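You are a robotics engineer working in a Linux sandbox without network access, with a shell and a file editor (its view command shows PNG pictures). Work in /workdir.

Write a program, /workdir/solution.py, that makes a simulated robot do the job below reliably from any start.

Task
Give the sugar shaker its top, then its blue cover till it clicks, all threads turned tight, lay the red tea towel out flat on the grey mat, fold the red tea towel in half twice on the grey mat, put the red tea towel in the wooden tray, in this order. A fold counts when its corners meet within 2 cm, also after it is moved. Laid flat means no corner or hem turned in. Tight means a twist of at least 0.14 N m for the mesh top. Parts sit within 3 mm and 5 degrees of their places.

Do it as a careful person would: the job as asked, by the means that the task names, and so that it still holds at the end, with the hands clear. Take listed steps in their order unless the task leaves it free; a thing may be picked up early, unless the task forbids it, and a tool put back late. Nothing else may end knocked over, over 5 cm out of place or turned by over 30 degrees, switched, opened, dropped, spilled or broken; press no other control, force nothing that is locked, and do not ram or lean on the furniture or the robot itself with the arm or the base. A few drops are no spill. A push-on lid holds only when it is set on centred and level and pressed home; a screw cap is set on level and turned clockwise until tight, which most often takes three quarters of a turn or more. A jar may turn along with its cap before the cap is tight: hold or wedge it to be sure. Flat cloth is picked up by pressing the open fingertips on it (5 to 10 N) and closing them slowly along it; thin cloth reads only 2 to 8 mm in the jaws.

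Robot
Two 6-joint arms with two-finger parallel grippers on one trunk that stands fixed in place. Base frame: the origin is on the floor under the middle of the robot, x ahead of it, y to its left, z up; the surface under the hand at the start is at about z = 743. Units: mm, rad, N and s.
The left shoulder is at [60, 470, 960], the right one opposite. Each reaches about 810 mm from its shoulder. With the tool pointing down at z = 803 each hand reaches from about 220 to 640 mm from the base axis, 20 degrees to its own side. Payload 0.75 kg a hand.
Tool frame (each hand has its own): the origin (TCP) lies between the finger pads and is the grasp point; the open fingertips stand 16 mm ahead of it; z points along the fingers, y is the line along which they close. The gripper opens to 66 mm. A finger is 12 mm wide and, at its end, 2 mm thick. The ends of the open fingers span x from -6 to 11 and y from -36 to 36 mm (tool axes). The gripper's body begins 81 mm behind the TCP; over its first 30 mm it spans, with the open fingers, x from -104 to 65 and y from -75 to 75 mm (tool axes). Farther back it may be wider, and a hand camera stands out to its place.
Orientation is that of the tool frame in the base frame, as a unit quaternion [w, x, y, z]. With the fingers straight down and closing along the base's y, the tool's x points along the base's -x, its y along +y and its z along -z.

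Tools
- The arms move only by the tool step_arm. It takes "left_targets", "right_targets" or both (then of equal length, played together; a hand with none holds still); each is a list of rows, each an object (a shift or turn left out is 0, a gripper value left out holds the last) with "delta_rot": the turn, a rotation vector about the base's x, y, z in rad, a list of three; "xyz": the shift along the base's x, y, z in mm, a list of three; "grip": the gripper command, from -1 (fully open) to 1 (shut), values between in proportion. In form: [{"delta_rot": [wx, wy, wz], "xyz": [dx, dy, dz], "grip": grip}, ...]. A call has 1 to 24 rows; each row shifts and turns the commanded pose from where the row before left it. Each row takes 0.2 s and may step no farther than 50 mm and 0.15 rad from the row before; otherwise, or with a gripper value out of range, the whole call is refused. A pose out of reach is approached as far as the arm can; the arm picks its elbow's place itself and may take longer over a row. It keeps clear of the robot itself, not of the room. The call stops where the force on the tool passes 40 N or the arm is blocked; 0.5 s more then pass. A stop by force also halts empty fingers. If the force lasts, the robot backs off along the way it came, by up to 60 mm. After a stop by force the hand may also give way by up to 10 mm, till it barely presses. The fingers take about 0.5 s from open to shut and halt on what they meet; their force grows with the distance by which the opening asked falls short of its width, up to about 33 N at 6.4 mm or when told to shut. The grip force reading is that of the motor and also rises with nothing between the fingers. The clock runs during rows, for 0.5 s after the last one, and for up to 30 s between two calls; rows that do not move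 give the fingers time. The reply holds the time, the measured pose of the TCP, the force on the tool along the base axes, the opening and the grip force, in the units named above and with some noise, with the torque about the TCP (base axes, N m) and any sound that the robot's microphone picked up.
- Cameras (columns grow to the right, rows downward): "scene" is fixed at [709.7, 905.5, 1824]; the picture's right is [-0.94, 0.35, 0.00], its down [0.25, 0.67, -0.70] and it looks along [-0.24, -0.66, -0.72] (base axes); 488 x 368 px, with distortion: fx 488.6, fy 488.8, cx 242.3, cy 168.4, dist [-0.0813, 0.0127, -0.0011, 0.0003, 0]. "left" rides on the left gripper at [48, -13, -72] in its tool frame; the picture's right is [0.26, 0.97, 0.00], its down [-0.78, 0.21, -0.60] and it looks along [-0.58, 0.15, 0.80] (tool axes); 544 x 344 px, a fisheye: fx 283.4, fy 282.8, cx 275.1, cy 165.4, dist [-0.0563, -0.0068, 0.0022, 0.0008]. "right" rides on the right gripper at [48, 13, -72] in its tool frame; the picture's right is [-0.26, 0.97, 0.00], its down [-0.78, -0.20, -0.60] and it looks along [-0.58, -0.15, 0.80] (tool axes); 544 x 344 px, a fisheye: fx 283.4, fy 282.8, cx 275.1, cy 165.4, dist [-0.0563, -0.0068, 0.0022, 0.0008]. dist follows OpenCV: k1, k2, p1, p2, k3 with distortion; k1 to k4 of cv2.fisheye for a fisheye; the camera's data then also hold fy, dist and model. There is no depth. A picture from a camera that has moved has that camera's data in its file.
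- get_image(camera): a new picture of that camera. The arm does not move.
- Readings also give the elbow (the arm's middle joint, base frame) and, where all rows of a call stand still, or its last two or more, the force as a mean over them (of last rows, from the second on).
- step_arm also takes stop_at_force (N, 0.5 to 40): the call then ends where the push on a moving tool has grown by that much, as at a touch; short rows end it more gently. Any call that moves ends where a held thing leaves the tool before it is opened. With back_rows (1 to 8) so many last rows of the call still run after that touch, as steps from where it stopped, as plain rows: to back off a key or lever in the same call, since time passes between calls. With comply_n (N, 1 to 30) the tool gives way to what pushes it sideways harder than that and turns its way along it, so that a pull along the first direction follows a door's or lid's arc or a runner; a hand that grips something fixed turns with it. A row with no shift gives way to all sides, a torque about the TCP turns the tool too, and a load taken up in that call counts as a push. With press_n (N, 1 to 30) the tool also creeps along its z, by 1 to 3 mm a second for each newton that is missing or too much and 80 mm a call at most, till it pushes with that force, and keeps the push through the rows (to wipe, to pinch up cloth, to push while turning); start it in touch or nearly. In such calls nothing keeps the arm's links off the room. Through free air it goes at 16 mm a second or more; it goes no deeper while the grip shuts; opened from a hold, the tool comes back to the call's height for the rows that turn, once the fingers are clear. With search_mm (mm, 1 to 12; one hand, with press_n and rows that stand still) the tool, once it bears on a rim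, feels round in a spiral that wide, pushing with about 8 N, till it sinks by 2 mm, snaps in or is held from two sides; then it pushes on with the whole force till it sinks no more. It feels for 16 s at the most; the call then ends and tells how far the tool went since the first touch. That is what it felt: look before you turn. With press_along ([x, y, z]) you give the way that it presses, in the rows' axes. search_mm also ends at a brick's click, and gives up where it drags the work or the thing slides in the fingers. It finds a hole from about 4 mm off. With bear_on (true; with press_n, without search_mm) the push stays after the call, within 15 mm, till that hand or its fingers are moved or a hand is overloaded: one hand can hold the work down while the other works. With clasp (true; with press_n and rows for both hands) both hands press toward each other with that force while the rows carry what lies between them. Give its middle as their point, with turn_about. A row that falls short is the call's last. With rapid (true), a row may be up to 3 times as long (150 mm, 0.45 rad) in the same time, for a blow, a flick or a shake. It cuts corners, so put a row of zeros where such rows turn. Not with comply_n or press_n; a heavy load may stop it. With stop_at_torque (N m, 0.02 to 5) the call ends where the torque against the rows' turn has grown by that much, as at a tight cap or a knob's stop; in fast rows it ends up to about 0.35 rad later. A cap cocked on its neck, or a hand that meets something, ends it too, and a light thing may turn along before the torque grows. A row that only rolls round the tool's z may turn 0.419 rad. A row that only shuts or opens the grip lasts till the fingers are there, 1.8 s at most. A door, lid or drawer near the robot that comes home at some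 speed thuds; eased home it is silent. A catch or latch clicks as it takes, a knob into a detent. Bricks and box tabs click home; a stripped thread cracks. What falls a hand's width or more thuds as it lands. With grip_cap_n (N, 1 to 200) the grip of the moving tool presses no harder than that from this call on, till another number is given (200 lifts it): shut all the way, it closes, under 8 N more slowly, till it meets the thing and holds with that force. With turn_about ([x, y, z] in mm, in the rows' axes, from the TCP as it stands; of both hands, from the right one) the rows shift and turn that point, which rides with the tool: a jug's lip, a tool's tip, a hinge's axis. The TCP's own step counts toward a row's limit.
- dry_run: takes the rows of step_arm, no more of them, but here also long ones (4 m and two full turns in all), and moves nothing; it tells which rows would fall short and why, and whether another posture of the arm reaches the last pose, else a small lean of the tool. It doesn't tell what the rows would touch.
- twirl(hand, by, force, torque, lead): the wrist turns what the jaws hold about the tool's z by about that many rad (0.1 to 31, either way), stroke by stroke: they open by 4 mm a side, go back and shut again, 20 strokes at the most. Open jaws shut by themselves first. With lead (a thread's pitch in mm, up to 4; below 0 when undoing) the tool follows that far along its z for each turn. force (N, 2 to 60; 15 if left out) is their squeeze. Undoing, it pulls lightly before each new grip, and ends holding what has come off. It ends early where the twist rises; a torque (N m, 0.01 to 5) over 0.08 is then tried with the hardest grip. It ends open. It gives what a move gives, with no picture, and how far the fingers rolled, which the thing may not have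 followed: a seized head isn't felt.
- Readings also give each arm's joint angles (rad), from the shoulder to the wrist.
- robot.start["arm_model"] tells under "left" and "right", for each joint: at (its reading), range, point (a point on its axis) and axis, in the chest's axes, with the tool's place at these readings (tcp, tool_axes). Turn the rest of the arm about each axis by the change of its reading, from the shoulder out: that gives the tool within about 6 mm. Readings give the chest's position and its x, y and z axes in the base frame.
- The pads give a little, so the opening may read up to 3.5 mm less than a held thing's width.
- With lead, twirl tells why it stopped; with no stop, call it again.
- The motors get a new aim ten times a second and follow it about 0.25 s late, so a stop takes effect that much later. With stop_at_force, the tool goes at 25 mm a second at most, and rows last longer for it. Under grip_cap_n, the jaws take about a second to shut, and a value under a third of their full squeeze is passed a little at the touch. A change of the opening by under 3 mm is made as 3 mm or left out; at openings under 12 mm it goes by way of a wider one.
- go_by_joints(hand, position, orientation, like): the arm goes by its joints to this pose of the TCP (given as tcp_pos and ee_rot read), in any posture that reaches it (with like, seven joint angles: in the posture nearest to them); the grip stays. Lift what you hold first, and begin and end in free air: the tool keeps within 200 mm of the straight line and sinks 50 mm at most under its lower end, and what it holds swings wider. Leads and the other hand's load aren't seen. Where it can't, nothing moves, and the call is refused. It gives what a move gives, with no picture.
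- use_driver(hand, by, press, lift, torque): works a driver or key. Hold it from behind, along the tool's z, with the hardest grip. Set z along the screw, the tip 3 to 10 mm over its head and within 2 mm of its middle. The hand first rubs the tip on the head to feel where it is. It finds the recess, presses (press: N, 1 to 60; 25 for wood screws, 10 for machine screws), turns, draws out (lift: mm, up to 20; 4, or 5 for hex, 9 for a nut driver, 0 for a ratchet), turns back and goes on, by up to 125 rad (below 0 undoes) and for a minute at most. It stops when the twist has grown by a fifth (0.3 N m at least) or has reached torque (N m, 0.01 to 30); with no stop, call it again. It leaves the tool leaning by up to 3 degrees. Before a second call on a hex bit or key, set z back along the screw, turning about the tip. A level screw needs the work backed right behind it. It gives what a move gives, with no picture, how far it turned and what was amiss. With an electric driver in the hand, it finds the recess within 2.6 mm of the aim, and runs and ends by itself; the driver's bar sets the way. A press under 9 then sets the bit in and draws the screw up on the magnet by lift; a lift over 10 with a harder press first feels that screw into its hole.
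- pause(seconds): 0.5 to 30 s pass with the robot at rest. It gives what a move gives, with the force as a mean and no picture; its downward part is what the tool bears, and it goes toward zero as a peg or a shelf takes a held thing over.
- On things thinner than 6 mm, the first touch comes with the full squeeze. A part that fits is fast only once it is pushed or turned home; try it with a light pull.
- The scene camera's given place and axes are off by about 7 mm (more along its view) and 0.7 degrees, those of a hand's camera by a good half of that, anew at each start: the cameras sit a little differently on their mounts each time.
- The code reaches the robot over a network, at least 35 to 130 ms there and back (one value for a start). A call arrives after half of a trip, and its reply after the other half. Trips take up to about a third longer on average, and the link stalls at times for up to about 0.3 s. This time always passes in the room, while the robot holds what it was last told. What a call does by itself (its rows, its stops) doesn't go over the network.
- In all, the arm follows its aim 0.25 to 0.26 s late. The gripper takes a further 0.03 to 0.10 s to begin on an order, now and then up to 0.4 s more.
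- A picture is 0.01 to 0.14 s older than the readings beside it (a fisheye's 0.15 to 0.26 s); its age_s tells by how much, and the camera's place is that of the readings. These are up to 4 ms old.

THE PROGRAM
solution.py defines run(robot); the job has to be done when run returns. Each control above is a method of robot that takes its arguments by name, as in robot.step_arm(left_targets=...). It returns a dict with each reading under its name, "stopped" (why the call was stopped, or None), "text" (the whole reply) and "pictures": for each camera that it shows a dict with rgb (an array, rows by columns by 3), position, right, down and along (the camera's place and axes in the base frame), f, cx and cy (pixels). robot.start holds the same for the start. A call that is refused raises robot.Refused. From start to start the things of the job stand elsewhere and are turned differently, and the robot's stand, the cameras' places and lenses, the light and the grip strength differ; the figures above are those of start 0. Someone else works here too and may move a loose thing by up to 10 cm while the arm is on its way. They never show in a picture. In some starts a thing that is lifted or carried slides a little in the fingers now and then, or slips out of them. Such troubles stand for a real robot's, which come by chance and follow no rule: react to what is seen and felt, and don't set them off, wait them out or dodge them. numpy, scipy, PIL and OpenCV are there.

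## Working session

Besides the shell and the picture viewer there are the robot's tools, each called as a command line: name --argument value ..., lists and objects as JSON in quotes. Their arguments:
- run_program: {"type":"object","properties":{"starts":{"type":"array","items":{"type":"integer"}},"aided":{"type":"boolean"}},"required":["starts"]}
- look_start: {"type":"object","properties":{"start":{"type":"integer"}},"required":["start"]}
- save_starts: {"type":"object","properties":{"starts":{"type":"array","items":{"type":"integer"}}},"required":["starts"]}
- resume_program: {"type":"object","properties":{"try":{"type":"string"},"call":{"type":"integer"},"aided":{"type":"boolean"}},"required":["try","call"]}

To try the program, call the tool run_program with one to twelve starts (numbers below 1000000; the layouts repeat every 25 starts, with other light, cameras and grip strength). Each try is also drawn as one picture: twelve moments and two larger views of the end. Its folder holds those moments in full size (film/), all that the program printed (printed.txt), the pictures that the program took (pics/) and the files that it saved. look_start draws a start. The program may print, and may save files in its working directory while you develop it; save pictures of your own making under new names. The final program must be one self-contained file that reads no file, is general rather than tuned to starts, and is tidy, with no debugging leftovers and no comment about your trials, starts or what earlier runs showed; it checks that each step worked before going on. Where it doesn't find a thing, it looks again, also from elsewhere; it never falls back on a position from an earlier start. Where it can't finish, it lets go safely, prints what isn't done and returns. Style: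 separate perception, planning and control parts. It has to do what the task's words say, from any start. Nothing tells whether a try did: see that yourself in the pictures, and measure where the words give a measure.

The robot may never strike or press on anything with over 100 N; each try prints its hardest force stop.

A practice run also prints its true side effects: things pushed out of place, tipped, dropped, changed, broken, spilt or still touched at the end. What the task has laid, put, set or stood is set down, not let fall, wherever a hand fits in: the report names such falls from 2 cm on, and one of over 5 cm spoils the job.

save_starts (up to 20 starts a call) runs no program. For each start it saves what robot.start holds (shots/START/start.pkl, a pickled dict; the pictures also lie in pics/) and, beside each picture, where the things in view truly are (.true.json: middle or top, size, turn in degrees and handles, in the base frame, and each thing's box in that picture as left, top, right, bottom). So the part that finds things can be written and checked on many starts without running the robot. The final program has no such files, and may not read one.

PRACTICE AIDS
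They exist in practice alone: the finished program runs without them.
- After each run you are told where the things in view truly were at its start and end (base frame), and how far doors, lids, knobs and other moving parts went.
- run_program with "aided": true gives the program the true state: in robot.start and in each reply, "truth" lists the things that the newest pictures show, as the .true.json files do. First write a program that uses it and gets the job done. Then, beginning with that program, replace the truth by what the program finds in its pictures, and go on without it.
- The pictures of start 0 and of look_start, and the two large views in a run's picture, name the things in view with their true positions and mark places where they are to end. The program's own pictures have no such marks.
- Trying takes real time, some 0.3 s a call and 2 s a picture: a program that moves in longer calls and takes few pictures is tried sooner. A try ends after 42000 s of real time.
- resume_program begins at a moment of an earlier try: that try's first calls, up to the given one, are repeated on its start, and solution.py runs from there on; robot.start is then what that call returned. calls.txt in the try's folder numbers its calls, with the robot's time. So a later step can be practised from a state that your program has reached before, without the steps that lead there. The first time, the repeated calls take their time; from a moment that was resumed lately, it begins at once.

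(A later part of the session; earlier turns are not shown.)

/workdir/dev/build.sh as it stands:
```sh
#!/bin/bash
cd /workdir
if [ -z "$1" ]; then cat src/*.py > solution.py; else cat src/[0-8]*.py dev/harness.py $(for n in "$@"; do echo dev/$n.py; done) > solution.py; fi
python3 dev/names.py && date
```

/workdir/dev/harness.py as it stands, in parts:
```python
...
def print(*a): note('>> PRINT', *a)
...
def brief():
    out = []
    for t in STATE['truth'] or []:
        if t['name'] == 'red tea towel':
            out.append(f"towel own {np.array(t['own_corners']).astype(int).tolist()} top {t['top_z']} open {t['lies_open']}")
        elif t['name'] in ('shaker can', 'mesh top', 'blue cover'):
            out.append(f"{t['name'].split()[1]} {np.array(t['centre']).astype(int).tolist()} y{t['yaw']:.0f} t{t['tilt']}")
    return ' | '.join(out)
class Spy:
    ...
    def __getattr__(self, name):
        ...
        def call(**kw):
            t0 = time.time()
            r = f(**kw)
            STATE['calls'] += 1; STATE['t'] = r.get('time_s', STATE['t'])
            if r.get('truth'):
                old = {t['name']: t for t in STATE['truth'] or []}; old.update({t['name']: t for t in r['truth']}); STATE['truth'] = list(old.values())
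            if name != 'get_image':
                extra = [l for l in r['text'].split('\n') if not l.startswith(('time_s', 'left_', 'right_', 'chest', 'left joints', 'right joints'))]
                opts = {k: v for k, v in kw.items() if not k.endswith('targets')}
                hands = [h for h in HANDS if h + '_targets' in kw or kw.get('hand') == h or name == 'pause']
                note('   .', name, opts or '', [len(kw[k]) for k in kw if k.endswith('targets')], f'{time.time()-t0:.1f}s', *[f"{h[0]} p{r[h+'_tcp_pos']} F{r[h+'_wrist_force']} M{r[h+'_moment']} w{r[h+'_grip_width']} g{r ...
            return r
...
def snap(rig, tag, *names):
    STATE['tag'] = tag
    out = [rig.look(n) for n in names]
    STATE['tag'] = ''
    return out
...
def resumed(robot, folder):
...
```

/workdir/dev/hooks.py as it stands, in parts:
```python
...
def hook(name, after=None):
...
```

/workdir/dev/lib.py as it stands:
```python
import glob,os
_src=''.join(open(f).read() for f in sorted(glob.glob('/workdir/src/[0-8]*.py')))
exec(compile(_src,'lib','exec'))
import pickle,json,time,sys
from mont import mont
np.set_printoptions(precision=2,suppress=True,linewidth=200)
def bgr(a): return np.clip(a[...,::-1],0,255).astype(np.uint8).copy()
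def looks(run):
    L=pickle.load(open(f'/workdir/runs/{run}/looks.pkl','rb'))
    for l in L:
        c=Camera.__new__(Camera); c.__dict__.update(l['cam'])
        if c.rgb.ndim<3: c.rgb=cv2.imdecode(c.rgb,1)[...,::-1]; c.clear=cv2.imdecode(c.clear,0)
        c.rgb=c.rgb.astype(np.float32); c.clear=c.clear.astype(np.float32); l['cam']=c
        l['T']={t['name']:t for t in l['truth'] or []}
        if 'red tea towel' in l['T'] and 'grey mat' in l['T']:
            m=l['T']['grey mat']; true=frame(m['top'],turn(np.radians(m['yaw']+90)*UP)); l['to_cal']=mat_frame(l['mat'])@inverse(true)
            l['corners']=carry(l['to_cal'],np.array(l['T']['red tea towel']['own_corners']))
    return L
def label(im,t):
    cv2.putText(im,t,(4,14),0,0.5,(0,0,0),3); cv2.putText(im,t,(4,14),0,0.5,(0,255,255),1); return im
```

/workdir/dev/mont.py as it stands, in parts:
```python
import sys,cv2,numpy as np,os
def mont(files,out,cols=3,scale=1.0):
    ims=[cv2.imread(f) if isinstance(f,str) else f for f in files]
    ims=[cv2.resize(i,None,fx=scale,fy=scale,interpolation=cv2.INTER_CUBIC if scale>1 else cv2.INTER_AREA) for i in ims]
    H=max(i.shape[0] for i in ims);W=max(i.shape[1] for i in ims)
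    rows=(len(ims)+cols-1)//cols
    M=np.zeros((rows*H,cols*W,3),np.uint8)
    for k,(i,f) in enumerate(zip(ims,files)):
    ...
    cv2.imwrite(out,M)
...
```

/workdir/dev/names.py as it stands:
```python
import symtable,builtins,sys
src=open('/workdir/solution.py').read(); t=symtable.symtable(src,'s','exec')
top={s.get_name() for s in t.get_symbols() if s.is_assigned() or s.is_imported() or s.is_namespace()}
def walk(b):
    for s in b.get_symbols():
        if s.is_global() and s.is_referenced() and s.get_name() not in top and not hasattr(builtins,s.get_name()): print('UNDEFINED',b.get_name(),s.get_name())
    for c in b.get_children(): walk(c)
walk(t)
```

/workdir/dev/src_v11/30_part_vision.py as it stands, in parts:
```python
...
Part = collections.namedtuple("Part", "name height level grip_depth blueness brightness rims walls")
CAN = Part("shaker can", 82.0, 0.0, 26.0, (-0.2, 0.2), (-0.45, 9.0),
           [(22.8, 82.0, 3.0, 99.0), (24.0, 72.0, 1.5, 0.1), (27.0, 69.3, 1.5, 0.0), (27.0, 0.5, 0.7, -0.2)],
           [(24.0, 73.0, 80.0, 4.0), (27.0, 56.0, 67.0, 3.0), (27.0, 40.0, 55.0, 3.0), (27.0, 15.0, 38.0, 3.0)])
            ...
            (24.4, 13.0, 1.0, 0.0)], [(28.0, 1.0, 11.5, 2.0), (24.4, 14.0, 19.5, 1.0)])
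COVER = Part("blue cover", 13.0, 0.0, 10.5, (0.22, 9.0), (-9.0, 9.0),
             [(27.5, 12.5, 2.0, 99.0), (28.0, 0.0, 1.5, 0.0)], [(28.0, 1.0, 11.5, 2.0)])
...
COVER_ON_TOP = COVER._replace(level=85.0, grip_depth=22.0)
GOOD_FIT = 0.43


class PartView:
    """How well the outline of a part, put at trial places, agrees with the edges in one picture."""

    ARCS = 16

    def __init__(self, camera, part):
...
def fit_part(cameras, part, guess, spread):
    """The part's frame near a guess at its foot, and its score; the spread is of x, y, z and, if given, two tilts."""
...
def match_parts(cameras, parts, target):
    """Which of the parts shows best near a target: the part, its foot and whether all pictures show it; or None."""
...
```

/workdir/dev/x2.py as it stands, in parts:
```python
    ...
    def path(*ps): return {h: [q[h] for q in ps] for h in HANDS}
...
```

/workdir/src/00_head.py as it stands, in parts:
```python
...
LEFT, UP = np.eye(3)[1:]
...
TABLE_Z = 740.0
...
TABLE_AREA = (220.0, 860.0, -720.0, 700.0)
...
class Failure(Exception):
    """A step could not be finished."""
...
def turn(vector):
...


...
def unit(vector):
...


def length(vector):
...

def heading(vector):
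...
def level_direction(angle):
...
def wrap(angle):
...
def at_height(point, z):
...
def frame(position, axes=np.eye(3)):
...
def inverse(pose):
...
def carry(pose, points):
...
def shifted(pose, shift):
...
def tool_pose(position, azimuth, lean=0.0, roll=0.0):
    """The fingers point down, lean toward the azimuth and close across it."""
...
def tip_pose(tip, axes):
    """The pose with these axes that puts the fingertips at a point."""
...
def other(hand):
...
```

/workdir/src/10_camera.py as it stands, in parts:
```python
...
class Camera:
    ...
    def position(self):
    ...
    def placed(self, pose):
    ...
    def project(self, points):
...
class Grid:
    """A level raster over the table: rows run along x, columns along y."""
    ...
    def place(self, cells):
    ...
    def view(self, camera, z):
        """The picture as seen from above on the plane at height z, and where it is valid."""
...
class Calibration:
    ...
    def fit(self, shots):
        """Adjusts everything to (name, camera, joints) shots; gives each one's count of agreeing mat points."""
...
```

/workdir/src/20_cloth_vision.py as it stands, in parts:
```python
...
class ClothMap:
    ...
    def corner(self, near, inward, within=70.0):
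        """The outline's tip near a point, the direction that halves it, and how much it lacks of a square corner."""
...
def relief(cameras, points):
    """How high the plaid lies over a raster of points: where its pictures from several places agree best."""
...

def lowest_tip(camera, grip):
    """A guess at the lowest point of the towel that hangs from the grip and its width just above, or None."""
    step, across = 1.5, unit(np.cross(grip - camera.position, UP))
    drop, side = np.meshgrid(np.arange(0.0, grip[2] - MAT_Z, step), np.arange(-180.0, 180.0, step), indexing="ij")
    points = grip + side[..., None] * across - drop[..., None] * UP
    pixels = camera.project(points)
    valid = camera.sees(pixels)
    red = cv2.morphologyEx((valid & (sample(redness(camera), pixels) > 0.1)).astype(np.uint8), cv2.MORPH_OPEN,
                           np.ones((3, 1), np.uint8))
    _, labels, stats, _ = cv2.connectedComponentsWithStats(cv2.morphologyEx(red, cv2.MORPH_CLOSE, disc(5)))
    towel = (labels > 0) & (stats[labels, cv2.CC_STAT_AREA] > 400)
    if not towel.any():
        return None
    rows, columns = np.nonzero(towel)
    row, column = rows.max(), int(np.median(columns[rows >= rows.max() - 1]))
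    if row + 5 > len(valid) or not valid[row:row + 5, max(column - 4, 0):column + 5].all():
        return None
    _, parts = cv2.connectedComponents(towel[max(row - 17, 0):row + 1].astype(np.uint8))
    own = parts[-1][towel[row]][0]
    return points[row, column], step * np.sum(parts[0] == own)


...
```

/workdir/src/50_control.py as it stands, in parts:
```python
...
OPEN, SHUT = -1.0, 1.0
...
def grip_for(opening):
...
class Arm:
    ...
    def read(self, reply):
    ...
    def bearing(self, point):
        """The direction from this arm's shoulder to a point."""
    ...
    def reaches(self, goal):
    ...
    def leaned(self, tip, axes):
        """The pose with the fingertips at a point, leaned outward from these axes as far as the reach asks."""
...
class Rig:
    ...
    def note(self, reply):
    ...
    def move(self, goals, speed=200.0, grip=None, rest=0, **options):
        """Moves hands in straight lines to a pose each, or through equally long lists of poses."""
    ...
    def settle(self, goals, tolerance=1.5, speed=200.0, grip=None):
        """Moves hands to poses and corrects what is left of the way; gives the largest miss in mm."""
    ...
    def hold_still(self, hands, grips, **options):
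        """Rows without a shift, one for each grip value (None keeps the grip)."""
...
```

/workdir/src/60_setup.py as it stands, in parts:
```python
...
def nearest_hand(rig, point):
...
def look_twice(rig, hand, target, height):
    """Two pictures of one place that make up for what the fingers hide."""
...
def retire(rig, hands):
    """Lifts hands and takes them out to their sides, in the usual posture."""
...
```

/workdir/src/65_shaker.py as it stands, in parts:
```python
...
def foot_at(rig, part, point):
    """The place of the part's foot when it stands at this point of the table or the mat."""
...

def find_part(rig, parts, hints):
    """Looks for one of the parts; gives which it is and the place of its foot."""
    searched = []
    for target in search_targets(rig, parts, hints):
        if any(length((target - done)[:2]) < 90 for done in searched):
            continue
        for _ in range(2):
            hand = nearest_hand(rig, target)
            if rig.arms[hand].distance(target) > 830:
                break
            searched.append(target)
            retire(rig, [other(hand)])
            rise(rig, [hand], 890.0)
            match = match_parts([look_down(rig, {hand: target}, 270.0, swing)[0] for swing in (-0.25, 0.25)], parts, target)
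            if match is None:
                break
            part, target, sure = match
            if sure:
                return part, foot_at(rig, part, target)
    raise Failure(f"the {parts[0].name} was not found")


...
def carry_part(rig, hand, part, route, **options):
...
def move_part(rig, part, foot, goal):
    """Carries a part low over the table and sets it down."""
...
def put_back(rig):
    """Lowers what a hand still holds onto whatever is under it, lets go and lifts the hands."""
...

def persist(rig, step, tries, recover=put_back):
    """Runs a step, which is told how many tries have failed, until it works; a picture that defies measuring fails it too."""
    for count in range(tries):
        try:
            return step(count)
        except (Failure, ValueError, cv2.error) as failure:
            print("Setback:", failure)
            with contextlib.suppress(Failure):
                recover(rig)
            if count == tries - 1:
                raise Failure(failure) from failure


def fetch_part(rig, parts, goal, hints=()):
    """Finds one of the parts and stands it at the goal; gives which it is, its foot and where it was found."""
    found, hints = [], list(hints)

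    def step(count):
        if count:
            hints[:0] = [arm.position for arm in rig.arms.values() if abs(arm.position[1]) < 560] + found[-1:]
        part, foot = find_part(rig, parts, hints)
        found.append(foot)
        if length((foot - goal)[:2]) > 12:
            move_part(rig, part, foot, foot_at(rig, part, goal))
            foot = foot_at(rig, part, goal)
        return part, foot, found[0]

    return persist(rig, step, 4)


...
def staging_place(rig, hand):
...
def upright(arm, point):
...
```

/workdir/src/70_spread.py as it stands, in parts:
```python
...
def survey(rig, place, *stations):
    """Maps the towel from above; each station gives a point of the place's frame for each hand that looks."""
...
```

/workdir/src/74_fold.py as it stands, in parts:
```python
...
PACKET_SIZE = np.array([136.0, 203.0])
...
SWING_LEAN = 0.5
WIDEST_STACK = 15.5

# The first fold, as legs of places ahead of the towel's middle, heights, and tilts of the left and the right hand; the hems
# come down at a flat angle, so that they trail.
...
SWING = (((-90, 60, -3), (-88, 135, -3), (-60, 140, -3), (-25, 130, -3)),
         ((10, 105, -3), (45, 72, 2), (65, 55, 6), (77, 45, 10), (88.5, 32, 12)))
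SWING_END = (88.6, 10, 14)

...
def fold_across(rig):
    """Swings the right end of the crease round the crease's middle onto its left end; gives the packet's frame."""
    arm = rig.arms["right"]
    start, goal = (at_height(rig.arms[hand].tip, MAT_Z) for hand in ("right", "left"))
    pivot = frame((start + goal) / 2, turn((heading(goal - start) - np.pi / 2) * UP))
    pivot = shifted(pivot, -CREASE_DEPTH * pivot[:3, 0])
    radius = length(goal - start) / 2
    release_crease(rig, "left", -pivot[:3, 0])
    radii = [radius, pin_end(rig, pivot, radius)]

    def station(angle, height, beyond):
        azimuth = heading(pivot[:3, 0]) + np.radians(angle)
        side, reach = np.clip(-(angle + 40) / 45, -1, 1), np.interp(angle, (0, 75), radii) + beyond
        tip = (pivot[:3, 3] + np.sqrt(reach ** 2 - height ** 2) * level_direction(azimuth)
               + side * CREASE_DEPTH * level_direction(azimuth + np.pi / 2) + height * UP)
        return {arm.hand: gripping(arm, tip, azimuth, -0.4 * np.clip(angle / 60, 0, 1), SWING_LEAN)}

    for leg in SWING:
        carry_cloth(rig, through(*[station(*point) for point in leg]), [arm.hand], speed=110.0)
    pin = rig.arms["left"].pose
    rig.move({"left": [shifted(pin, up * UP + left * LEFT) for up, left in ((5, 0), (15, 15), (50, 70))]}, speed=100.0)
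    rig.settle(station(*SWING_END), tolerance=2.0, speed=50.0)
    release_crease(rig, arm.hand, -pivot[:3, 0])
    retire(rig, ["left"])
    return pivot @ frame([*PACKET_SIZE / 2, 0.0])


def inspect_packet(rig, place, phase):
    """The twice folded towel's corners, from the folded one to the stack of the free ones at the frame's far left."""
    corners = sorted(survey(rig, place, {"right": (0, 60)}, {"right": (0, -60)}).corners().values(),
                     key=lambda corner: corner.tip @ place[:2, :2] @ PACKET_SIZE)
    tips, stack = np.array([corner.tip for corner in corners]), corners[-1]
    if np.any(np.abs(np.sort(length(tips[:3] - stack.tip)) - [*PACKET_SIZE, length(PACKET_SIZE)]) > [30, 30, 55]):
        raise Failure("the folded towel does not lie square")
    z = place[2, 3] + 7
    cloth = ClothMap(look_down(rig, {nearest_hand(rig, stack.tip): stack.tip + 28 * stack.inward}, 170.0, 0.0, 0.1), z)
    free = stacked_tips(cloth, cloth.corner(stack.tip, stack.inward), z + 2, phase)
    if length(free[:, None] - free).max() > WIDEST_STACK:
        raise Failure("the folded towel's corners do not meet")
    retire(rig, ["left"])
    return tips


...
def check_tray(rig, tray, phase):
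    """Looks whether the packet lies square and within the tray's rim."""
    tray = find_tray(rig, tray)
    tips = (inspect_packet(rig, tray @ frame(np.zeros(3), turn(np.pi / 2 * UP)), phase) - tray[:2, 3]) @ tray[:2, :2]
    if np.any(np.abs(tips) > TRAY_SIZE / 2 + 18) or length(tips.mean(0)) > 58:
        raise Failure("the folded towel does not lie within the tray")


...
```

```bash
cd /workdir && cp -r src dev/src_v12 && python3 - <<'E'
import sys; sys.path.insert(0,'dev'); from ed import sub
sub('src/20_cloth_vision.py','''def lowest_tip(camera, grip):''','''def lump_height(cameras, tips, z):
    """How far a packet bulges near the last of its four tips, as it does over a corner that is turned in."""
    hems = unit(sorted(tips[1:3] - tips[3], key=length))
    points = at_height(tips[3], z) + np.mgrid[0:120:1.5, 0:120:1.5].transpose(1, 2, 0) @ np.pad(hems, ((0, 0), (0, 1)))
    heights = relief(cameras, points)[4:, 4:]
    return heights[:66, :46].max() - np.percentile(heights, 25)


def lowest_tip(camera, grip):''')
sub('src/74_fold.py','''def inspect_packet(rig, place, phase):
    """The twice folded towel's corners, from the folded one to the stack of the free ones at the frame's far left."""
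    corners = sorted(survey(rig, place, {"right": (0, 60)}, {"right": (0, -60)}).corners().values(),
                     key=lambda corner: corner.tip @ place[:2, :2] @ PACKET_SIZE)
''','''def inspect_packet(rig, place, phase, highest_lump=HIGHEST_LUMP):
    """The twice folded towel's corners, from the folded one to the stack of the free ones at the frame's far left."""
    whole = survey(rig, place, {"right": (0, 60)}, {"right": (0, -60)})
    corners = sorted(whole.corners().values(), key=lambda corner: corner.tip @ place[:2, :2] @ PACKET_SIZE)
''')
sub('src/74_fold.py','''    retire(rig, ["left"])
    return tips
''','''    if lump_height(whole.cameras + cloth.cameras, tips, place[2, 3]) > highest_lump:
        raise Failure("the folded towel bulges as over a corner that is turned in")
    retire(rig, ["left"])
    return tips
''')
sub('src/74_fold.py','WIDEST_STACK = 15.5\n','WIDEST_STACK = 15.5\nHIGHEST_LUMP = 9.0\n')
sub('src/74_fold.py','''    tips = (inspect_packet(rig, tray @ frame(np.zeros(3), turn(np.pi / 2 * UP)), phase) - tray[:2, 3]) @ tray[:2, :2]
''','''    tips = inspect_packet(rig, tray @ frame(np.zeros(3), turn(np.pi / 2 * UP)), phase, 2 * HIGHEST_LUMP)
    tips = (tips - tray[:2, 3]) @ tray[:2, :2]
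''')
sub('src/74_fold.py','(88.5, 32, 12)))\nSWING_END = (88.6, 10, 14)','(88.5, 32, 14)))\nSWING_END = (88.6, 10, 16)')
s=open('src/30_part_vision.py').read()
s=s.replace('''GOOD_FIT = 0.43
''','''GOOD_FIT = 0.43

# The covered shaker as it shows from the side, about the middle of its cover.
COVER_SIDE = COVER._replace(rims=[(27.5, 6.0, 2.0, 99.0), (27.5, 6.0, 1.0, 0.0), (28.0, -6.5, 2.0, 0.0)],
                            walls=[(28.0, -5.5, 5.0, 2.0)])
BODY_SIDE = CAN._replace(rims=[(28.0, -19.0, 1.0, 0.0), (27.0, -91.0, 1.0, -99.0), (27.0, -91.0, 1.0, 0.0)],
                         walls=[(27.0, low, low + 15, 2.0) for low in (-88.0, -72.0, -56.0, -40.0)])
''')
s+='''

def spot_fallen_shaker(cameras):
    """The middle of the cover of the shaker that lies on its side, and the heading from its foot to there; or None."""
    grid, z = Grid(TABLE_AREA, 3.0), TABLE_Z + 29
    blue = np.zeros(grid.xy.shape[:2], np.float32)
    for camera in cameras:
        colours, valid = grid.view(camera, z + 12)
        blue += valid & (colours[..., 2] > 1.8 * colours[..., 0] + 20)
    blue, fits = cv2.GaussianBlur(blue, (0, 0), 6), []
    for angle in np.radians(np.arange(0, 360, 8)) if blue.max() > 0.1 else []:
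        lying = frame(at_height(grid.xy.reshape(-1, 2)[blue.argmax()], z), turn(angle * UP) @ turn(np.pi / 2 * LEFT))
        local = [camera.placed(inverse(lying) @ camera.pose) for camera in cameras]
        cover, score = fit_part(local, COVER_SIDE, np.zeros(3), (0.5, 4, 5))
        score += fit_part(local, BODY_SIDE, cover[:3, 3], (0.5, 1.5, 1))[1]
        fits.append((score / 2, carry(lying, cover[:3, 3]), angle))
    best = max(fits, key=lambda fit: fit[0], default=[0.0])
    return best[1:] if best[0] > 0.7 * GOOD_FIT else None
'''
open('src/30_part_vision.py','w').write(s)
E
cd dev; python3 - <<'E'
from lib import *
import lib
src=open('/workdir/src/30_part_vision.py').read(); exec(src[src.index('def spot_fallen'):].replace('return best[1:] if best[0] > 0.7 * GOOD_FIT else None','return sorted(fits,key=lambda f:-f[0])'),lib.__dict__)
for run in ('060_start103','060_start114'):
    L=looks(run); k=0
    for i in range(39,len(L)-1):
        l=L[i]
        if l['tag']=='find_part' and L[i+1]['tag']=='find_part' and l['name']==L[i+1]['name'] and k<8:
            t0=time.time(); f=lib.spot_fallen_shaker([l['cam'],L[i+1]['cam']])
            c=carry(l['to_cal'],np.array(l['T']['blue cover']['centre'],float)); b=carry(l['to_cal'],np.array(l['T']['shaker can']['centre'],float))
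            if f: k+=1; print(run[-3:],i,c,round(np.degrees(heading(c-b))),'d',length(c-l['cam'].position).round(),'|',f[0][1]-c,[(round(float(x[0]),2),round(np.degrees(wrap(x[2])))) for x in f[:4]],f'{time.time()-t0:.1f}s')
E
```

```text
Traceback (most recent call last):
  File "<stdin>", line 5, in <module>
  File "/workdir/dev/lib.py", line 9, in looks
    L=pickle.load(open(f'/workdir/runs/{run}/looks.pkl','rb'))
                  ~~~~^^^^^^^^^^^^^^^^^^^^^^^^^^^^^^^^^^^^^^^
FileNotFoundError: [Errno 2] No such file or directory: '/workdir/runs/060_start103/looks.pkl'
```

```bash
cd /workdir/dev; python3 replay.py 070_start1002; cat > v53.py <<'E'
from lib import *
import lib
src=open('/workdir/src/30_part_vision.py').read(); exec(re.sub(r'return best\[1:\].*','return sorted(fits,key=lambda f:-f[0])',src[src.index('def spot_fallen'):]),lib.__dict__)
L=looks(sys.argv[1]); k=0
for i in range(len(L)-1):
    l=L[i]
    if l['call']>int(sys.argv[2]) and l['name']==L[i+1]['name']!='scene' and L[i+1]['call']-l['call']<=3 and k<int(sys.argv[3]):
        t0=time.time(); f=lib.spot_fallen_shaker([l['cam'],L[i+1]['cam']]); tr=''
        if l['T']:
            c=carry(l['to_cal'],np.array(l['T']['blue cover']['centre'],float)); b=carry(l['to_cal'],np.array(l['T']['shaker can']['centre'],float)); tr=f"{c.round()} {np.degrees(heading(c-b)):.0f}"
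        if f: k+=1; print(l['call'],tr,'d',length(f[0][1]-l['cam'].position).round(),'|',f[0][1].round(),[(round(float(x[0]),2),round(np.degrees(wrap(x[2])))) for x in f[:5]],f'{time.time()-t0:.1f}s')
E
python3 v53.py 070_start1002 200 16
```

```text
070_start1002 [440.3  -60.04  -0.01] 84.0 cccccsspc
202  d 217.0 | [348.  49. 769.] [(0.15, -88), (0.15, -96), (0.14, -144), (0.14, -168), (0.13, -136)] 6.4s
212  d 256.0 | [ 395. -157.  769.] [(0.61, -80), (0.38, -88), (0.33, -72), (0.3, 96), (0.26, 104)] 6.0s
214  d 254.0 | [ 396. -157.  769.] [(0.61, -80), (0.45, -88), (0.37, -72), (0.28, -96), (0.26, -64)] 6.2s
216  d 297.0 | [ 396. -157.  769.] [(0.57, -80), (0.4, -72), (0.38, -88), (0.29, -64), (0.29, -96)] 6.4s
223  d 297.0 | [ 396. -156.  769.] [(0.41, -80), (0.38, -88), (0.32, -72), (0.31, -96), (0.26, -104)] 6.1s
225  d 312.0 | [ 396. -156.  769.] [(0.41, -80), (0.38, -88), (0.32, -72), (0.31, -96), (0.26, -104)] 6.0s
227  d 303.0 | [ 396. -154.  769.] [(0.32, -72), (0.26, -80), (0.26, -64), (0.2, -56), (0.19, -40)] 6.0s
265  d 277.0 | [ 395. -158.  769.] [(0.51, -80), (0.41, -88), (0.35, -72), (0.29, -96), (0.26, 96)] 6.1s
283  d 296.0 | [ 395. -158.  769.] [(0.57, -80), (0.44, -88), (0.38, -72), (0.28, -96), (0.26, -64)] 5.9s
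285  d 271.0 | [ 395. -158.  769.] [(0.64, -80), (0.38, -88), (0.36, -72), (0.26, -96), (0.23, 96)] 5.9s
287  d 255.0 | [ 396. -157.  769.] [(0.61, -80), (0.37, -88), (0.3, -72), (0.29, 96), (0.26, 104)] 5.9s
294  d 293.0 | [ 397. -155.  769.] [(0.34, -80), (0.31, -88), (0.3, -72), (0.26, -96), (0.25, -104)] 5.9s
296  d 312.0 | [ 397. -155.  769.] [(0.34, -80), (0.31, -88), (0.3, -72), (0.26, -96), (0.25, -104)] 6.9s
298  d 306.0 | [ 396. -153.  769.] [(0.45, -88), (0.42, -80), (0.33, -72), (0.28, -64), (0.23, -96)] 7.2s
333  d 402.0 | [ 396. -160.  769.] [(0.48, -80), (0.44, -88), (0.27, 96), (0.27, -72), (0.27, -64)] 6.9s
335  d 363.0 | [ 396. -160.  769.] [(0.6, -80), (0.57, -88), (0.45, -72), (0.37, -96), (0.37, -64)] 6.7s
```

```bash
cd /workdir && python3 - <<'E'
import sys; sys.path.insert(0,'dev'); from ed import sub
sub('src/30_part_vision.py','best[0] > 0.7 * GOOD_FIT','best[0] > GOOD_FIT')
sub('src/65_shaker.py','''def persist(rig, step''','''def stand_up(rig, cover, angle):
    """Stands the fallen shaker on the mat, or lays it there if the hand cannot get behind it; gives the place."""
    middle = cover - 38 * level_direction(angle)
    arm = rig.arms[nearest_hand(rig, middle)]
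    hand, goal = arm.hand, staging_place(rig, arm.hand)
    start = tool_pose(middle, angle, -0.45)
    route = [tool_pose(goal + 53 * UP, arm.bearing(goal), lean) for lean in (-0.45, np.pi / 2 - 0.45)]
    if not all(arm.reaches(shifted(start, shift)) for shift in (np.zeros(3), -75 * start[:3, 2])):
        azimuth = min(angle, angle + np.pi, key=lambda azimuth: abs(wrap(azimuth - arm.bearing(middle))))
        start = arm.leaned(middle - 8 * UP, tool_pose(middle, azimuth))
        route = [tip_pose(goal + 20 * UP, turn((arm.bearing(goal) + 0.6 - azimuth) * UP) @ start[:3, :3])]
    retire(rig, [other(hand)])
    rig.move({hand: [arm.leaned(middle + 110 * UP, axes) for axes in (upright(arm, middle), start)]}, grip=OPEN)
    rig.settle({hand: shifted(start, -55 * start[:3, 2])}, speed=100.0)
    rig.move({hand: start}, speed=60.0, rest=1)
    rig.hold_still([hand], [SHUT, None])
    for poses in (shifted(arm.pose, 45 * UP), [shifted(pose, 30 * UP) for pose in route], shifted(route[-1], 5 * UP)):
        carry_part(rig, hand, CAN, poses, speed=100.0)
    put_back(rig)
    return goal


def rescue_shaker(rig):
    """Lets go, and stands the covered shaker up again if it has fallen over near a hand."""
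    put_back(rig)
    for target in [arm.position for arm in rig.arms.values() if abs(arm.position[1]) < 560]:
        for _ in range(5):
            cameras = look_twice(rig, nearest_hand(rig, target), target, 270.0)
            fallen = None if match_parts(cameras, [COVER_ON_TOP], target) else spot_fallen_shaker(cameras)
            if fallen is None:
                break
            target = stand_up(rig, *fallen)


def persist(rig, step''')
sub('src/65_shaker.py','    return persist(rig, step, 4)\n','    return persist(rig, step, 5, rescue_shaker if COVER_ON_TOP in parts else put_back)\n')
E
cat > dev/r3.py <<'E'
LIMIT = 5000
def state(rig, tag):
    snap(rig, tag, 'scene'); note('>>', tag, brief())
def lay_down(rig, place, azimuth, lean):
    part, foot = find_part(rig, [COVER_ON_TOP], [staging_place(rig, 'right')])
    move_part(rig, part, foot, foot_at(rig, part, place))
    arm = rig.arms['right']; d = level_direction(azimuth)
    p = lambda s, z: arm.leaned(at_height(place, 743 + z) + s * d, tool_pose(np.zeros(3), arm.bearing(place), lean))
    rig.move({'right': [p(0, 150), p(-50, 150)]}, grip=grip_for(20))
    rig.move({'right': [p(-50, 88), p(25, 88), p(25, 170)]}, speed=150, rest=5)
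hook('stand_up'); hook('spot_fallen_shaker', lambda r, *a: f"{r} {brief()}")
def experiment(robot):
    rig = resumed(robot, '070_start1002')
    state(rig, 'start')
    for case in [None, ([480, -200], 2.4, 0), ([470, -180], -2.6, 0), ([640, -300], 0.3, 0), ([700, -300], 1.7, 0), ([420, -60], 0.7, 0), ([700, -330], -2.6, 0)]:
        try:
            if case: lay_down(rig, np.array(case[0], float), *case[1:]); state(rig, 'laid')
            rescue_shaker(rig)
        except Failure as e:
            note('>> FAIL', e); rescue_shaker(rig)
        state(rig, 'rescued')
E
dev/build.sh hooks hooks2 r3; sed -n 206,212p runs/070_start1002/calls.txt
```

```text
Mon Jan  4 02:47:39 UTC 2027
206 270.5 s step_arm
207 271.5 s step_arm
208 273.8 s step_arm
209 274.9 s step_arm
210 276.1 s step_arm
211 278.2 s step_arm
212 278.2 s get_image
```

resume_program --try "070_start1002" --call 210 --aided true

```text
start 1002: the program ran to its end; ended at 341 s after 30 calls; force stops 0; side effects: none; picture: runs/073_start1002/film.png
truly, at the start (base frame, mm): shaker can middle [715.0, -313.0, 781.0], turned -80.0 degrees; mesh top middle [632.0, -449.0, 750.0], turned -73.0 degrees; blue cover middle [704.0, 203.0, 746.0], turned -128.0 degrees; red tea towel middle [428.0, 341.0, 762.0], its own corners [[390.0, 316.0, 742.0], [424.0, 228.0, 741.0], [496.0, 242.0, 770.0], [512.0, 443.0, 741.0]], 26% lying open; grey mat top [443.0, -60.0, 743.0], turned -90.0 degrees; linen tray top [414.0, -475.0, 745.0], turned -89.0 degrees; tea towel middle [68.0, 948.0, 913.0], its own corners [[-46.0, 781.0, 911.0], [-41.0, 783.0, 913.0], [-42.0, 790.0, 914.0], [-42.0, 794.0, 916.0]], 26% lying open; wooden tray middle [414.0, -475.0, 752.0], turned -89.0 degrees
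truly, at the end (base frame, mm): shaker can middle [359.0, -158.0, 770.0], turned 120.0 degrees; mesh top middle [393.0, -134.0, 771.0], turned -59.0 degrees; blue cover middle [400.0, -129.0, 771.0], turned -54.0 degrees; red tea towel middle [428.0, 341.0, 762.0], its own corners [[390.0, 316.0, 742.0], [424.0, 228.0, 741.0], [496.0, 242.0, 770.0], [512.0, 443.0, 741.0]], 26% lying open; grey mat top [443.0, -60.0, 743.0], turned -90.0 degrees; linen tray top [414.0, -475.0, 745.0], turned -89.0 degrees; wooden tray middle [414.0, -475.0, 752.0], turned -89.0 degrees
EXC Failure('the shaker can slipped out of the fingers')
```

```bash
cd /workdir/runs; grep ">>" $(ls -d 07*_start1002 | tail -1)/log.txt | sed 's/| towel own.*//' | cut -c1-230; sed -n 200,208p 070_start1002/calls.txt
```

```text
[2 277s] >> start can [391, -107, 770] y3 t89 | top [398, -148, 771] y-175 t89 | cover [399, -157, 771] y-170 t89 
[6 282s] >> < spot_fallen_shaker (array([ 395.7, -156.9,  769. ]), np.float64(4.886921905584122)) can [391, -107, 770] y3 t89 | top [398, -148, 771] y-175 t89 | cover [399, -157, 771] y-170 t89 
[13 305s] >> < stand_up FAILED the shaker can slipped out of the fingers
[13 305s] >> FAIL the shaker can slipped out of the fingers
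[21 314s] >> < spot_fallen_shaker (array([ 395.8, -142.9,  769.3]), np.float64(4.886921905584122)) can [388, -93, 770] y7 t89 | top [397, -133, 771] y-172 t89 | cover [399, -142, 771] y-167 t89 
[30 341s] >> < stand_up FAILED the shaker can slipped out of the fingers
    note('>> FAIL', e); rescue_shaker(rig)
200 264.7 s step_arm
201 266.5 s step_arm
202 266.5 s get_image
203 267.7 s step_arm
204 269.2 s step_arm
205 269.3 s get_image
206 270.5 s step_arm
207 271.5 s step_arm
208 273.8 s step_arm
```

```bash
cd /workdir/runs; sed 's/| towel own.*//' 073_start1002/log.txt | grep -v "^ \|^Trace" | cut -c1-300 | sed -n 8,40p
```

```text
[6 282s] look 2 right rescue_shaker can [391, -107, 770] y3 t89 | top [398, -148, 771] y-175 t89 | cover [399, -157, 771] y-170 t89 
[6 282s] >> < spot_fallen_shaker (array([ 395.7, -156.9,  769. ]), np.float64(4.886921905584122)) can [391, -107, 770] y3 t89 | top [398, -148, 771] y-175 t89 | cover [399, -157, 771] y-170 t89 
[7 295s]    . step_arm  [23] 7.5s r p[393.6, -127.2, 890.7] F[7.2, 5.0, -1.2] M[-0.1, 0.07, 0.12] w65.9 g0.1 
[8 297s]    . step_arm  [6] 1.2s r p[396.8, -142.1, 819.9] F[1.0, 1.1, 2.6] M[-0.05, 0.12, 0.09] w65.9 g0.1 
[9 298s]    . step_arm  [3] 0.7s r p[399.2, -142.4, 818.4] F[0.5, 0.0, 2.6] M[-0.08, 0.13, 0.07] w65.9 g0.0 
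[10 299s]    . step_arm  [3] 0.7s r p[397.2, -142.4, 817.6] F[-1.5, -1.2, 1.2] M[0.03, -0.12, -0.11] w65.9 g0.0 
[11 301s]    . step_arm  [6] 1.1s r p[391.6, -121.0, 767.0] F[-4.8, -3.5, 3.1] M[-0.04, 0.12, 0.08] w65.9 g0.0 
[12 303s]    . step_arm  [2] 1.8s r p[392.5, -119.7, 766.9] F[-3.3, -2.8, 1.7] M[0.04, -0.08, -0.03] w51.8 g33.1 
[13 305s]    . step_arm  [3] 2.5s r p[394.2, -116.6, 814.4] F[-0.6, -0.6, 0.5] M[-0.02, -0.07, 0.0] w0.0 g23.0 stopped in row 3 (right hand): the held thing left the tool; the commanded pose is now the measured one STOP:stopped in row 3 (right hand): the held thing left the tool; the commanded pose 
[13 305s] >> < stand_up FAILED the shaker can slipped out of the fingers
[13 305s] >> FAIL the shaker can slipped out of the fingers
[14 306s]    . step_arm  [1] 1.1s r p[394.0, -117.8, 813.8] F[-3.0, -3.6, -0.7] M[0.05, -0.13, -0.09] w65.9 g0.1 
[15 307s]    . step_arm  [3] 0.9s r p[401.1, -139.6, 873.3] F[5.9, 5.0, -2.5] M[0.08, -0.1, -0.08] w65.9 g0.1 
[16 308s]    . step_arm  [1, 1] 0.5s l p[340.9, 599.3, 1021.6] F[-2.1, -1.9, -0.4] M[0.06, -0.17, 0.06] w65.9 g0.1 r p[402.9, -138.8, 899.7] F[-0.2, 0.5, -3.5] M[0.08, -0.11, -0.09] w65.9 g0.0 
[17 309s]    . step_arm  [5] 1.1s r p[404.0, -138.3, 917.4] F[-7.2, -3.5, -0.7] M[0.08, -0.08, -0.03] w65.9 g0.1 
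[18 312s]    . step_arm  [8] 1.4s r p[343.2, -158.6, 912.2] F[-6.2, -5.1, -0.1] M[0.13, -0.09, -0.01] w65.9 g0.1 
[19 312s] look 3 right rescue_shaker can [388, -93, 770] y7 t89 | top [397, -133, 771] y-172 t89 | cover [399, -142, 771] y-167 t89 
[20 314s]    . step_arm  [10] 1.7s r p[385.4, -177.4, 940.3] F[6.0, 6.2, 0.1] M[-0.1, 0.1, 0.01] w65.9 g0.1 
[21 314s] look 4 right rescue_shaker can [388, -93, 770] y7 t89 | top [397, -133, 771] y-172 t89 | cover [399, -142, 771] y-167 t89 
[21 314s] >> < spot_fallen_shaker (array([ 395.8, -142.9,  769.3]), np.float64(4.886921905584122)) can [388, -93, 770] y7 t89 | top [397, -133, 771] y-172 t89 | cover [399, -142, 771] y-167 t89 
[22 327s]    . step_arm  [23] 6.9s r p[395.6, -113.4, 889.8] F[6.9, 5.1, -1.9] M[-0.11, 0.07, 0.12] w65.9 g0.1 
[23 328s]    . step_arm  [6] 1.1s r p[396.6, -130.3, 819.4] F[0.7, 0.9, 2.3] M[-0.08, 0.12, 0.07] w65.9 g0.1 
[24 330s]    . step_arm  [3] 0.9s r p[399.3, -127.7, 818.0] F[-5.3, -3.8, 1.0] M[0.06, -0.12, -0.08] w65.9 g0.0 
[25 331s]    . step_arm  [3] 0.8s r p[397.2, -126.0, 818.2] F[4.8, 3.7, -2.0] M[0.03, -0.07, -0.11] w65.9 g0.1 
[26 332s]    . step_arm  [3] 0.7s r p[396.3, -128.7, 816.7] F[5.0, 3.6, -3.4] M[0.04, 0.07, -0.02] w65.9 g0.1 
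[27 334s]    . step_arm  [6] 1.2s r p[394.2, -105.1, 770.1] F[-4.0, -3.3, 2.5] M[-0.08, 0.1, 0.06] w65.9 g0.0 
[28 335s]    . step_arm  [2] 1.2s r p[394.3, -104.0, 770.2] F[-3.1, -3.8, 3.8] M[0.02, 0.24, 0.08] w52.6 g33.4 
[29 336s]    . step_arm  [3] 1.4s r p[393.5, -105.7, 810.9] F[0.3, 0.1, -6.4] M[0.06, -0.13, -0.09] w52.6 g33.1 
[30 341s]    . step_arm  [24] 4.7s r p[374.0, -145.7, 828.6] F[-4.5, -4.8, -0.2] M[0.09, -0.11, 0.01] w0.0 g25.5 heard: thud stopped in row 19 (right hand): the held thing left the tool; the commanded pose is now the measured one STOP:stopped in row 19 (right hand): the held thing left the tool; the
[30 341s] >> < stand_up FAILED the shaker can slipped out of the fingers
[30 341s] Traceback (most recent call last):
<run_path>.Failure: the shaker can slipped out of the fingers
```

```bash
cd /workdir && python3 - <<'E'
import sys; sys.path.insert(0,'dev'); from ed import sub
sub('dev/r3.py',"            note('>> FAIL', e); rescue_shaker(rig)","""            note('>> FAIL', e)
            persist(rig, lambda c: rescue_shaker(rig), 3)""")
sub('dev/r3.py',"hook('stand_up');","""_cp = carry_part
def carry_part(rig, hand, *a, **k):
    snap(rig, 'carry', hand); return _cp(rig, hand, *a, **k)
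hook('stand_up');""")
E
dev/build.sh hooks hooks2 r3
```

```text
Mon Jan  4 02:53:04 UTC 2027
```

resume_program --try "070_start1002" --call 210 --aided true

```text
start 1002: the program ran to its end; ended at 507 s after 190 calls; force stops 2, the hardest at 47 N; side effects: none; picture: runs/074_start1002/film.png
truly, at the start (base frame, mm): shaker can middle [715.0, -313.0, 781.0], turned -80.0 degrees; mesh top middle [632.0, -449.0, 750.0], turned -73.0 degrees; blue cover middle [704.0, 203.0, 746.0], turned -128.0 degrees; red tea towel middle [428.0, 341.0, 762.0], its own corners [[390.0, 316.0, 742.0], [424.0, 228.0, 741.0], [496.0, 242.0, 770.0], [512.0, 443.0, 741.0]], 26% lying open; grey mat top [443.0, -60.0, 743.0], turned -90.0 degrees; linen tray top [414.0, -475.0, 745.0], turned -89.0 degrees; tea towel middle [68.0, 948.0, 913.0], its own corners [[-46.0, 781.0, 911.0], [-41.0, 783.0, 913.0], [-42.0, 790.0, 914.0], [-42.0, 794.0, 916.0]], 26% lying open; wooden tray middle [414.0, -475.0, 752.0], turned -89.0 degrees
truly, at the end (base frame, mm): shaker can middle [644.0, -210.0, 783.0], turned 33.0 degrees; mesh top middle [647.0, -210.0, 824.0], turned -144.0 degrees; blue cover middle [647.0, -210.0, 833.0], turned -24.0 degrees; red tea towel middle [428.0, 341.0, 762.0], its own corners [[390.0, 316.0, 742.0], [424.0, 228.0, 741.0], [496.0, 242.0, 770.0], [512.0, 443.0, 741.0]], 26% lying open; grey mat top [443.0, -60.0, 743.0], turned -90.0 degrees; linen tray top [414.0, -475.0, 745.0], turned -89.0 degrees; wooden tray middle [414.0, -475.0, 752.0], turned -89.0 degrees
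```

```bash
cd /workdir/runs; grep ">>\|STOP" $(ls -d 07*_start1002 | tail -1)/log.txt | sed 's/| towel own.*//; s/| top.*| cover/cover/' | cut -c1-200
```

```text
[2 277s] >> start can [391, -107, 770] y3 t89 cover [399, -157, 771] y-170 t89 
[6 282s] >> < spot_fallen_shaker (array([ 395.6, -156.7,  769. ]), np.float64(4.886921905584122)) can [391, -107, 770] y3 t89 cover [399, -157, 771] y-170 t89 
[29 326s] >> < stand_up 
[34 327s] >> rescued can [356, -167, 784] y60 t0 cover [356, -167, 835] y7 t0 
[47 344s]    . step_arm  [5] 1.2s r p[359.0, -174.9, 860.3] F[-0.1, 0.6, 1.9] M[0.18, -0.03, 0.03] w65.9 g0.1 stops so far: 1, the hardest at 47 N stopped in row 5 (right hand): the force on the tool 
[47 344s] >> FAIL the fingers did not get round the blue cover
[53 349s] >> rescued can [357, -166, 784] y62 t0 cover [357, -166, 835] y7 t0 
[65 363s]    . step_arm  [5] 1.2s r p[360.3, -173.7, 860.2] F[-0.9, -2.3, 1.5] M[0.15, 0.06, 0.02] w65.9 g0.0 stops so far: 2, the hardest at 47 N stopped in row 5 (right hand): the force on the tool 
[65 363s] >> FAIL the fingers did not get round the blue cover
[71 368s] >> rescued can [357, -165, 784] y62 t0 cover [357, -165, 835] y8 t0 
[83 382s] >> FAIL the fingers did not get round the blue cover
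[90 389s] >> rescued can [358, -166, 784] y64 t0 cover [358, -166, 835] y7 t0 
[122 426s] >> laid can [696, -253, 781] y30 t0 cover [696, -253, 832] y-27 t0 
[128 431s] >> rescued can [696, -253, 781] y30 t0 cover [696, -253, 832] y-27 t0 
[155 467s]    . step_arm  [15] 2.1s r p[566.8, -156.4, 882.5] F[3.7, 2.8, 1.0] M[-0.12, 0.11, -0.02] w0.0 g25.2 stops so far: 2, the hardest at 47 N stopped in row 6 (right hand): the held thing left 
[155 467s] >> FAIL the blue cover slipped out of the fingers
[162 474s] >> rescued can [638, -208, 783] y36 t4 cover [641, -208, 833] y-21 t4 
[183 500s]    . step_arm  [2] 1.7s r p[643.2, -205.7, 868.4] F[-7.8, -4.3, -1.8] M[0.07, -0.07, 0.0] w0.0 g25.3 stops so far: 2, the hardest at 47 N stopped in row 2 (right hand): the held thing left 
[183 500s] >> FAIL the blue cover slipped out of the fingers
[190 507s] >> rescued can [644, -210, 783] y33 t3 cover [647, -210, 833] y-24 t3 
```

```bash
cd /workdir/dev; sed 's/| towel own.*//; s/| top.*| cover/cover/' ../runs/074_start1002/log.txt | awk -F'[][ ]' '($2>=40 && $2<=47) || ($2>=150 && $2<=155)|| ($2>=178 && $2<=183)' | cut -c1-150; python3 - <<'E'
from lib import *
L=looks('074_start1002'); ims=[]
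for l in L:
    if l['tag'] in('grip_part','close_on_part') or (l['tag']=='carry' and (l['call']<30 or l['call']>150)):
        im=bgr(l['cam'].rgb*1.1); c=carry(l['to_cal'],np.array(l['T']['blue cover']['centre'],float))
        if l['tag']!='carry':
            pose,s=fit_part([l['cam']],COVER_ON_TOP,c-6.5*UP,(4,4,1.5)); print(l['call'],l['tag'],c,pose[:3,3],round(s,2))
            for a in np.arange(0,6.28,0.2):
                u=l['cam'].project(pose[:3,3]+27.5*level_direction(a)+12.5*UP); cv2.circle(im,tuple(u.round().astype(int)),1,(0,255,0),-1)
        ims.append(label(im,f"{l['call']} {l['tag']}"))
mont(ims,'/workdir/view/a.png',4,0.7)
E
```

```text
[40 335s]    . step_arm  [1] 0.6s r p[358.6, -183.0, 928.6] F[-3.6, -5.1, 0.1] M[-0.15, 0.07, 0.01] w65.9 g0.1 
[41 337s]    . step_arm  [6] 1.0s r p[357.8, -181.3, 871.4] F[0.6, 0.9, 1.3] M[-0.06, 0.09, 0.0] w65.9 g0.2 
[42 337s] look 11 right grip_part can [356, -167, 784] y60 t0 cover [356, -167, 835] y7 t0 
[43 338s]    . step_arm  [4] 0.8s r p[357.9, -181.1, 864.2] F[1.0, 1.2, 2.5] M[-0.1, 0.15, 0.0] w65.9 g0.1 
[44 340s]    . step_arm  [4] 0.7s r p[357.5, -181.7, 865.5] F[-4.6, -5.2, 0.6] M[0.1, -0.1, 0.0] w65.9 g0.1 
[45 341s]    . step_arm  [4] 0.7s r p[358.7, -180.1, 865.2] F[3.8, 4.6, -0.3] M[-0.12, 0.05, -0.02] w65.9 g0.1 
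[46 342s]    . step_arm  [4] 0.8s r p[357.8, -180.8, 864.8] F[5.1, 4.4, -1.4] M[0.08, -0.1, 0.01] w65.9 g0.0 
[47 344s]    . step_arm  [5] 1.2s r p[359.0, -174.9, 860.3] F[-0.1, 0.6, 1.9] M[0.18, -0.03, 0.03] w65.9 g0.1 stops so far: 1, the hardest at 47 N sto
[47 344s] >> FAIL the fingers did not get round the blue cover
[150 462s]    . pause {'seconds': 0.5} [] 1.1s l p[340.6, 600.2, 1021.1] F[2.9, 1.0, 1.2] M[-0.1, 0.14, 0.0] w65.9 g0.1 r p[697.1, -252.4, 835.9] F[4.
[151 462s] look 45 right carry can [697, -254, 781] y30 t0 cover [697, -254, 832] y-27 t0 
[152 464s]    . step_arm  [3] 1.6s r p[696.0, -252.8, 861.5] F[1.3, 0.1, -5.6] M[-0.01, -0.17, 0.02] w54.7 g33.6 stops so far: 2, the hardest at 47 N 
[153 465s]    . pause {'seconds': 0.5} [] 1.0s l p[340.6, 600.2, 1021.1] F[3.2, 1.4, 0.8] M[-0.07, 0.16, 0.02] w65.9 g0.1 r p[695.9, -252.8, 861.6] F[
[154 465s] look 46 right carry can [695, -254, 806] y30 t0 cover [695, -254, 857] y-27 t0 
[155 467s]    . step_arm  [15] 2.1s r p[566.8, -156.4, 882.5] F[3.7, 2.8, 1.0] M[-0.12, 0.11, -0.02] w0.0 g25.2 stops so far: 2, the hardest at 47 N s
[155 467s] >> FAIL the blue cover slipped out of the fingers
[178 495s]    . step_arm  [5] 0.9s r p[643.9, -204.8, 833.9] F[-10.8, -4.3, 1.3] M[-0.06, 0.11, -0.04] w65.9 g0.1 stops so far: 2, the hardest at 47 N
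[179 495s] look 56 right close_on_part can [638, -208, 783] y36 t4 cover [641, -208, 833] y-21 t4 
[180 497s]    . step_arm  [2] 1.8s r p[644.8, -204.3, 834.2] F[-7.3, -3.3, 0.9] M[-0.02, -0.13, 0.02] w54.4 g33.1 stops so far: 2, the hardest at 47 N
[181 498s]    . pause {'seconds': 0.5} [] 1.2s l p[340.6, 600.2, 1021.1] F[2.2, 1.7, 1.6] M[-0.08, 0.08, -0.01] w65.9 g0.0 r p[644.8, -204.3, 834.2] F
[182 498s] look 57 right carry can [639, -208, 783] y36 t4 cover [642, -208, 833] y-21 t4 
[183 500s]    . step_arm  [2] 1.7s r p[643.2, -205.7, 868.4] F[-7.8, -4.3, -1.8] M[0.07, -0.07, 0.0] w0.0 g25.3 stops so far: 2, the hardest at 47 N s
[183 500s] >> FAIL the blue cover slipped out of the fingers
42 grip_part [ 352.72 -166.57  835.  ] [ 351.02 -167.37  828.5 ] 0.78
60 grip_part [ 353.73 -165.58  835.  ] [ 352.23 -166.88  828.6 ] 0.78
78 grip_part [ 353.73 -164.58  835.  ] [ 352.53 -165.58  828.4 ] 0.78
97 grip_part [ 354.73 -165.58  835.  ] [ 354.43 -165.88  827.6 ] 0.76
103 close_on_part [ 357.73 -164.6   835.  ] [ 357.93 -164.1   827.5 ] 0.68
143 grip_part [ 692.25 -254.41  832.  ] [ 692.35 -253.61  826.1 ] 0.76
147 close_on_part [ 692.25 -254.41  832.  ] [ 692.55 -253.91  825.7 ] 0.74
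176 grip_part [ 637.5  -209.11  833.  ] [ 638.8  -208.31  825.4 ] 0.8
179 close_on_part [ 637.5  -209.11  833.  ] [ 639.3  -207.31  825.7 ] 0.73
```

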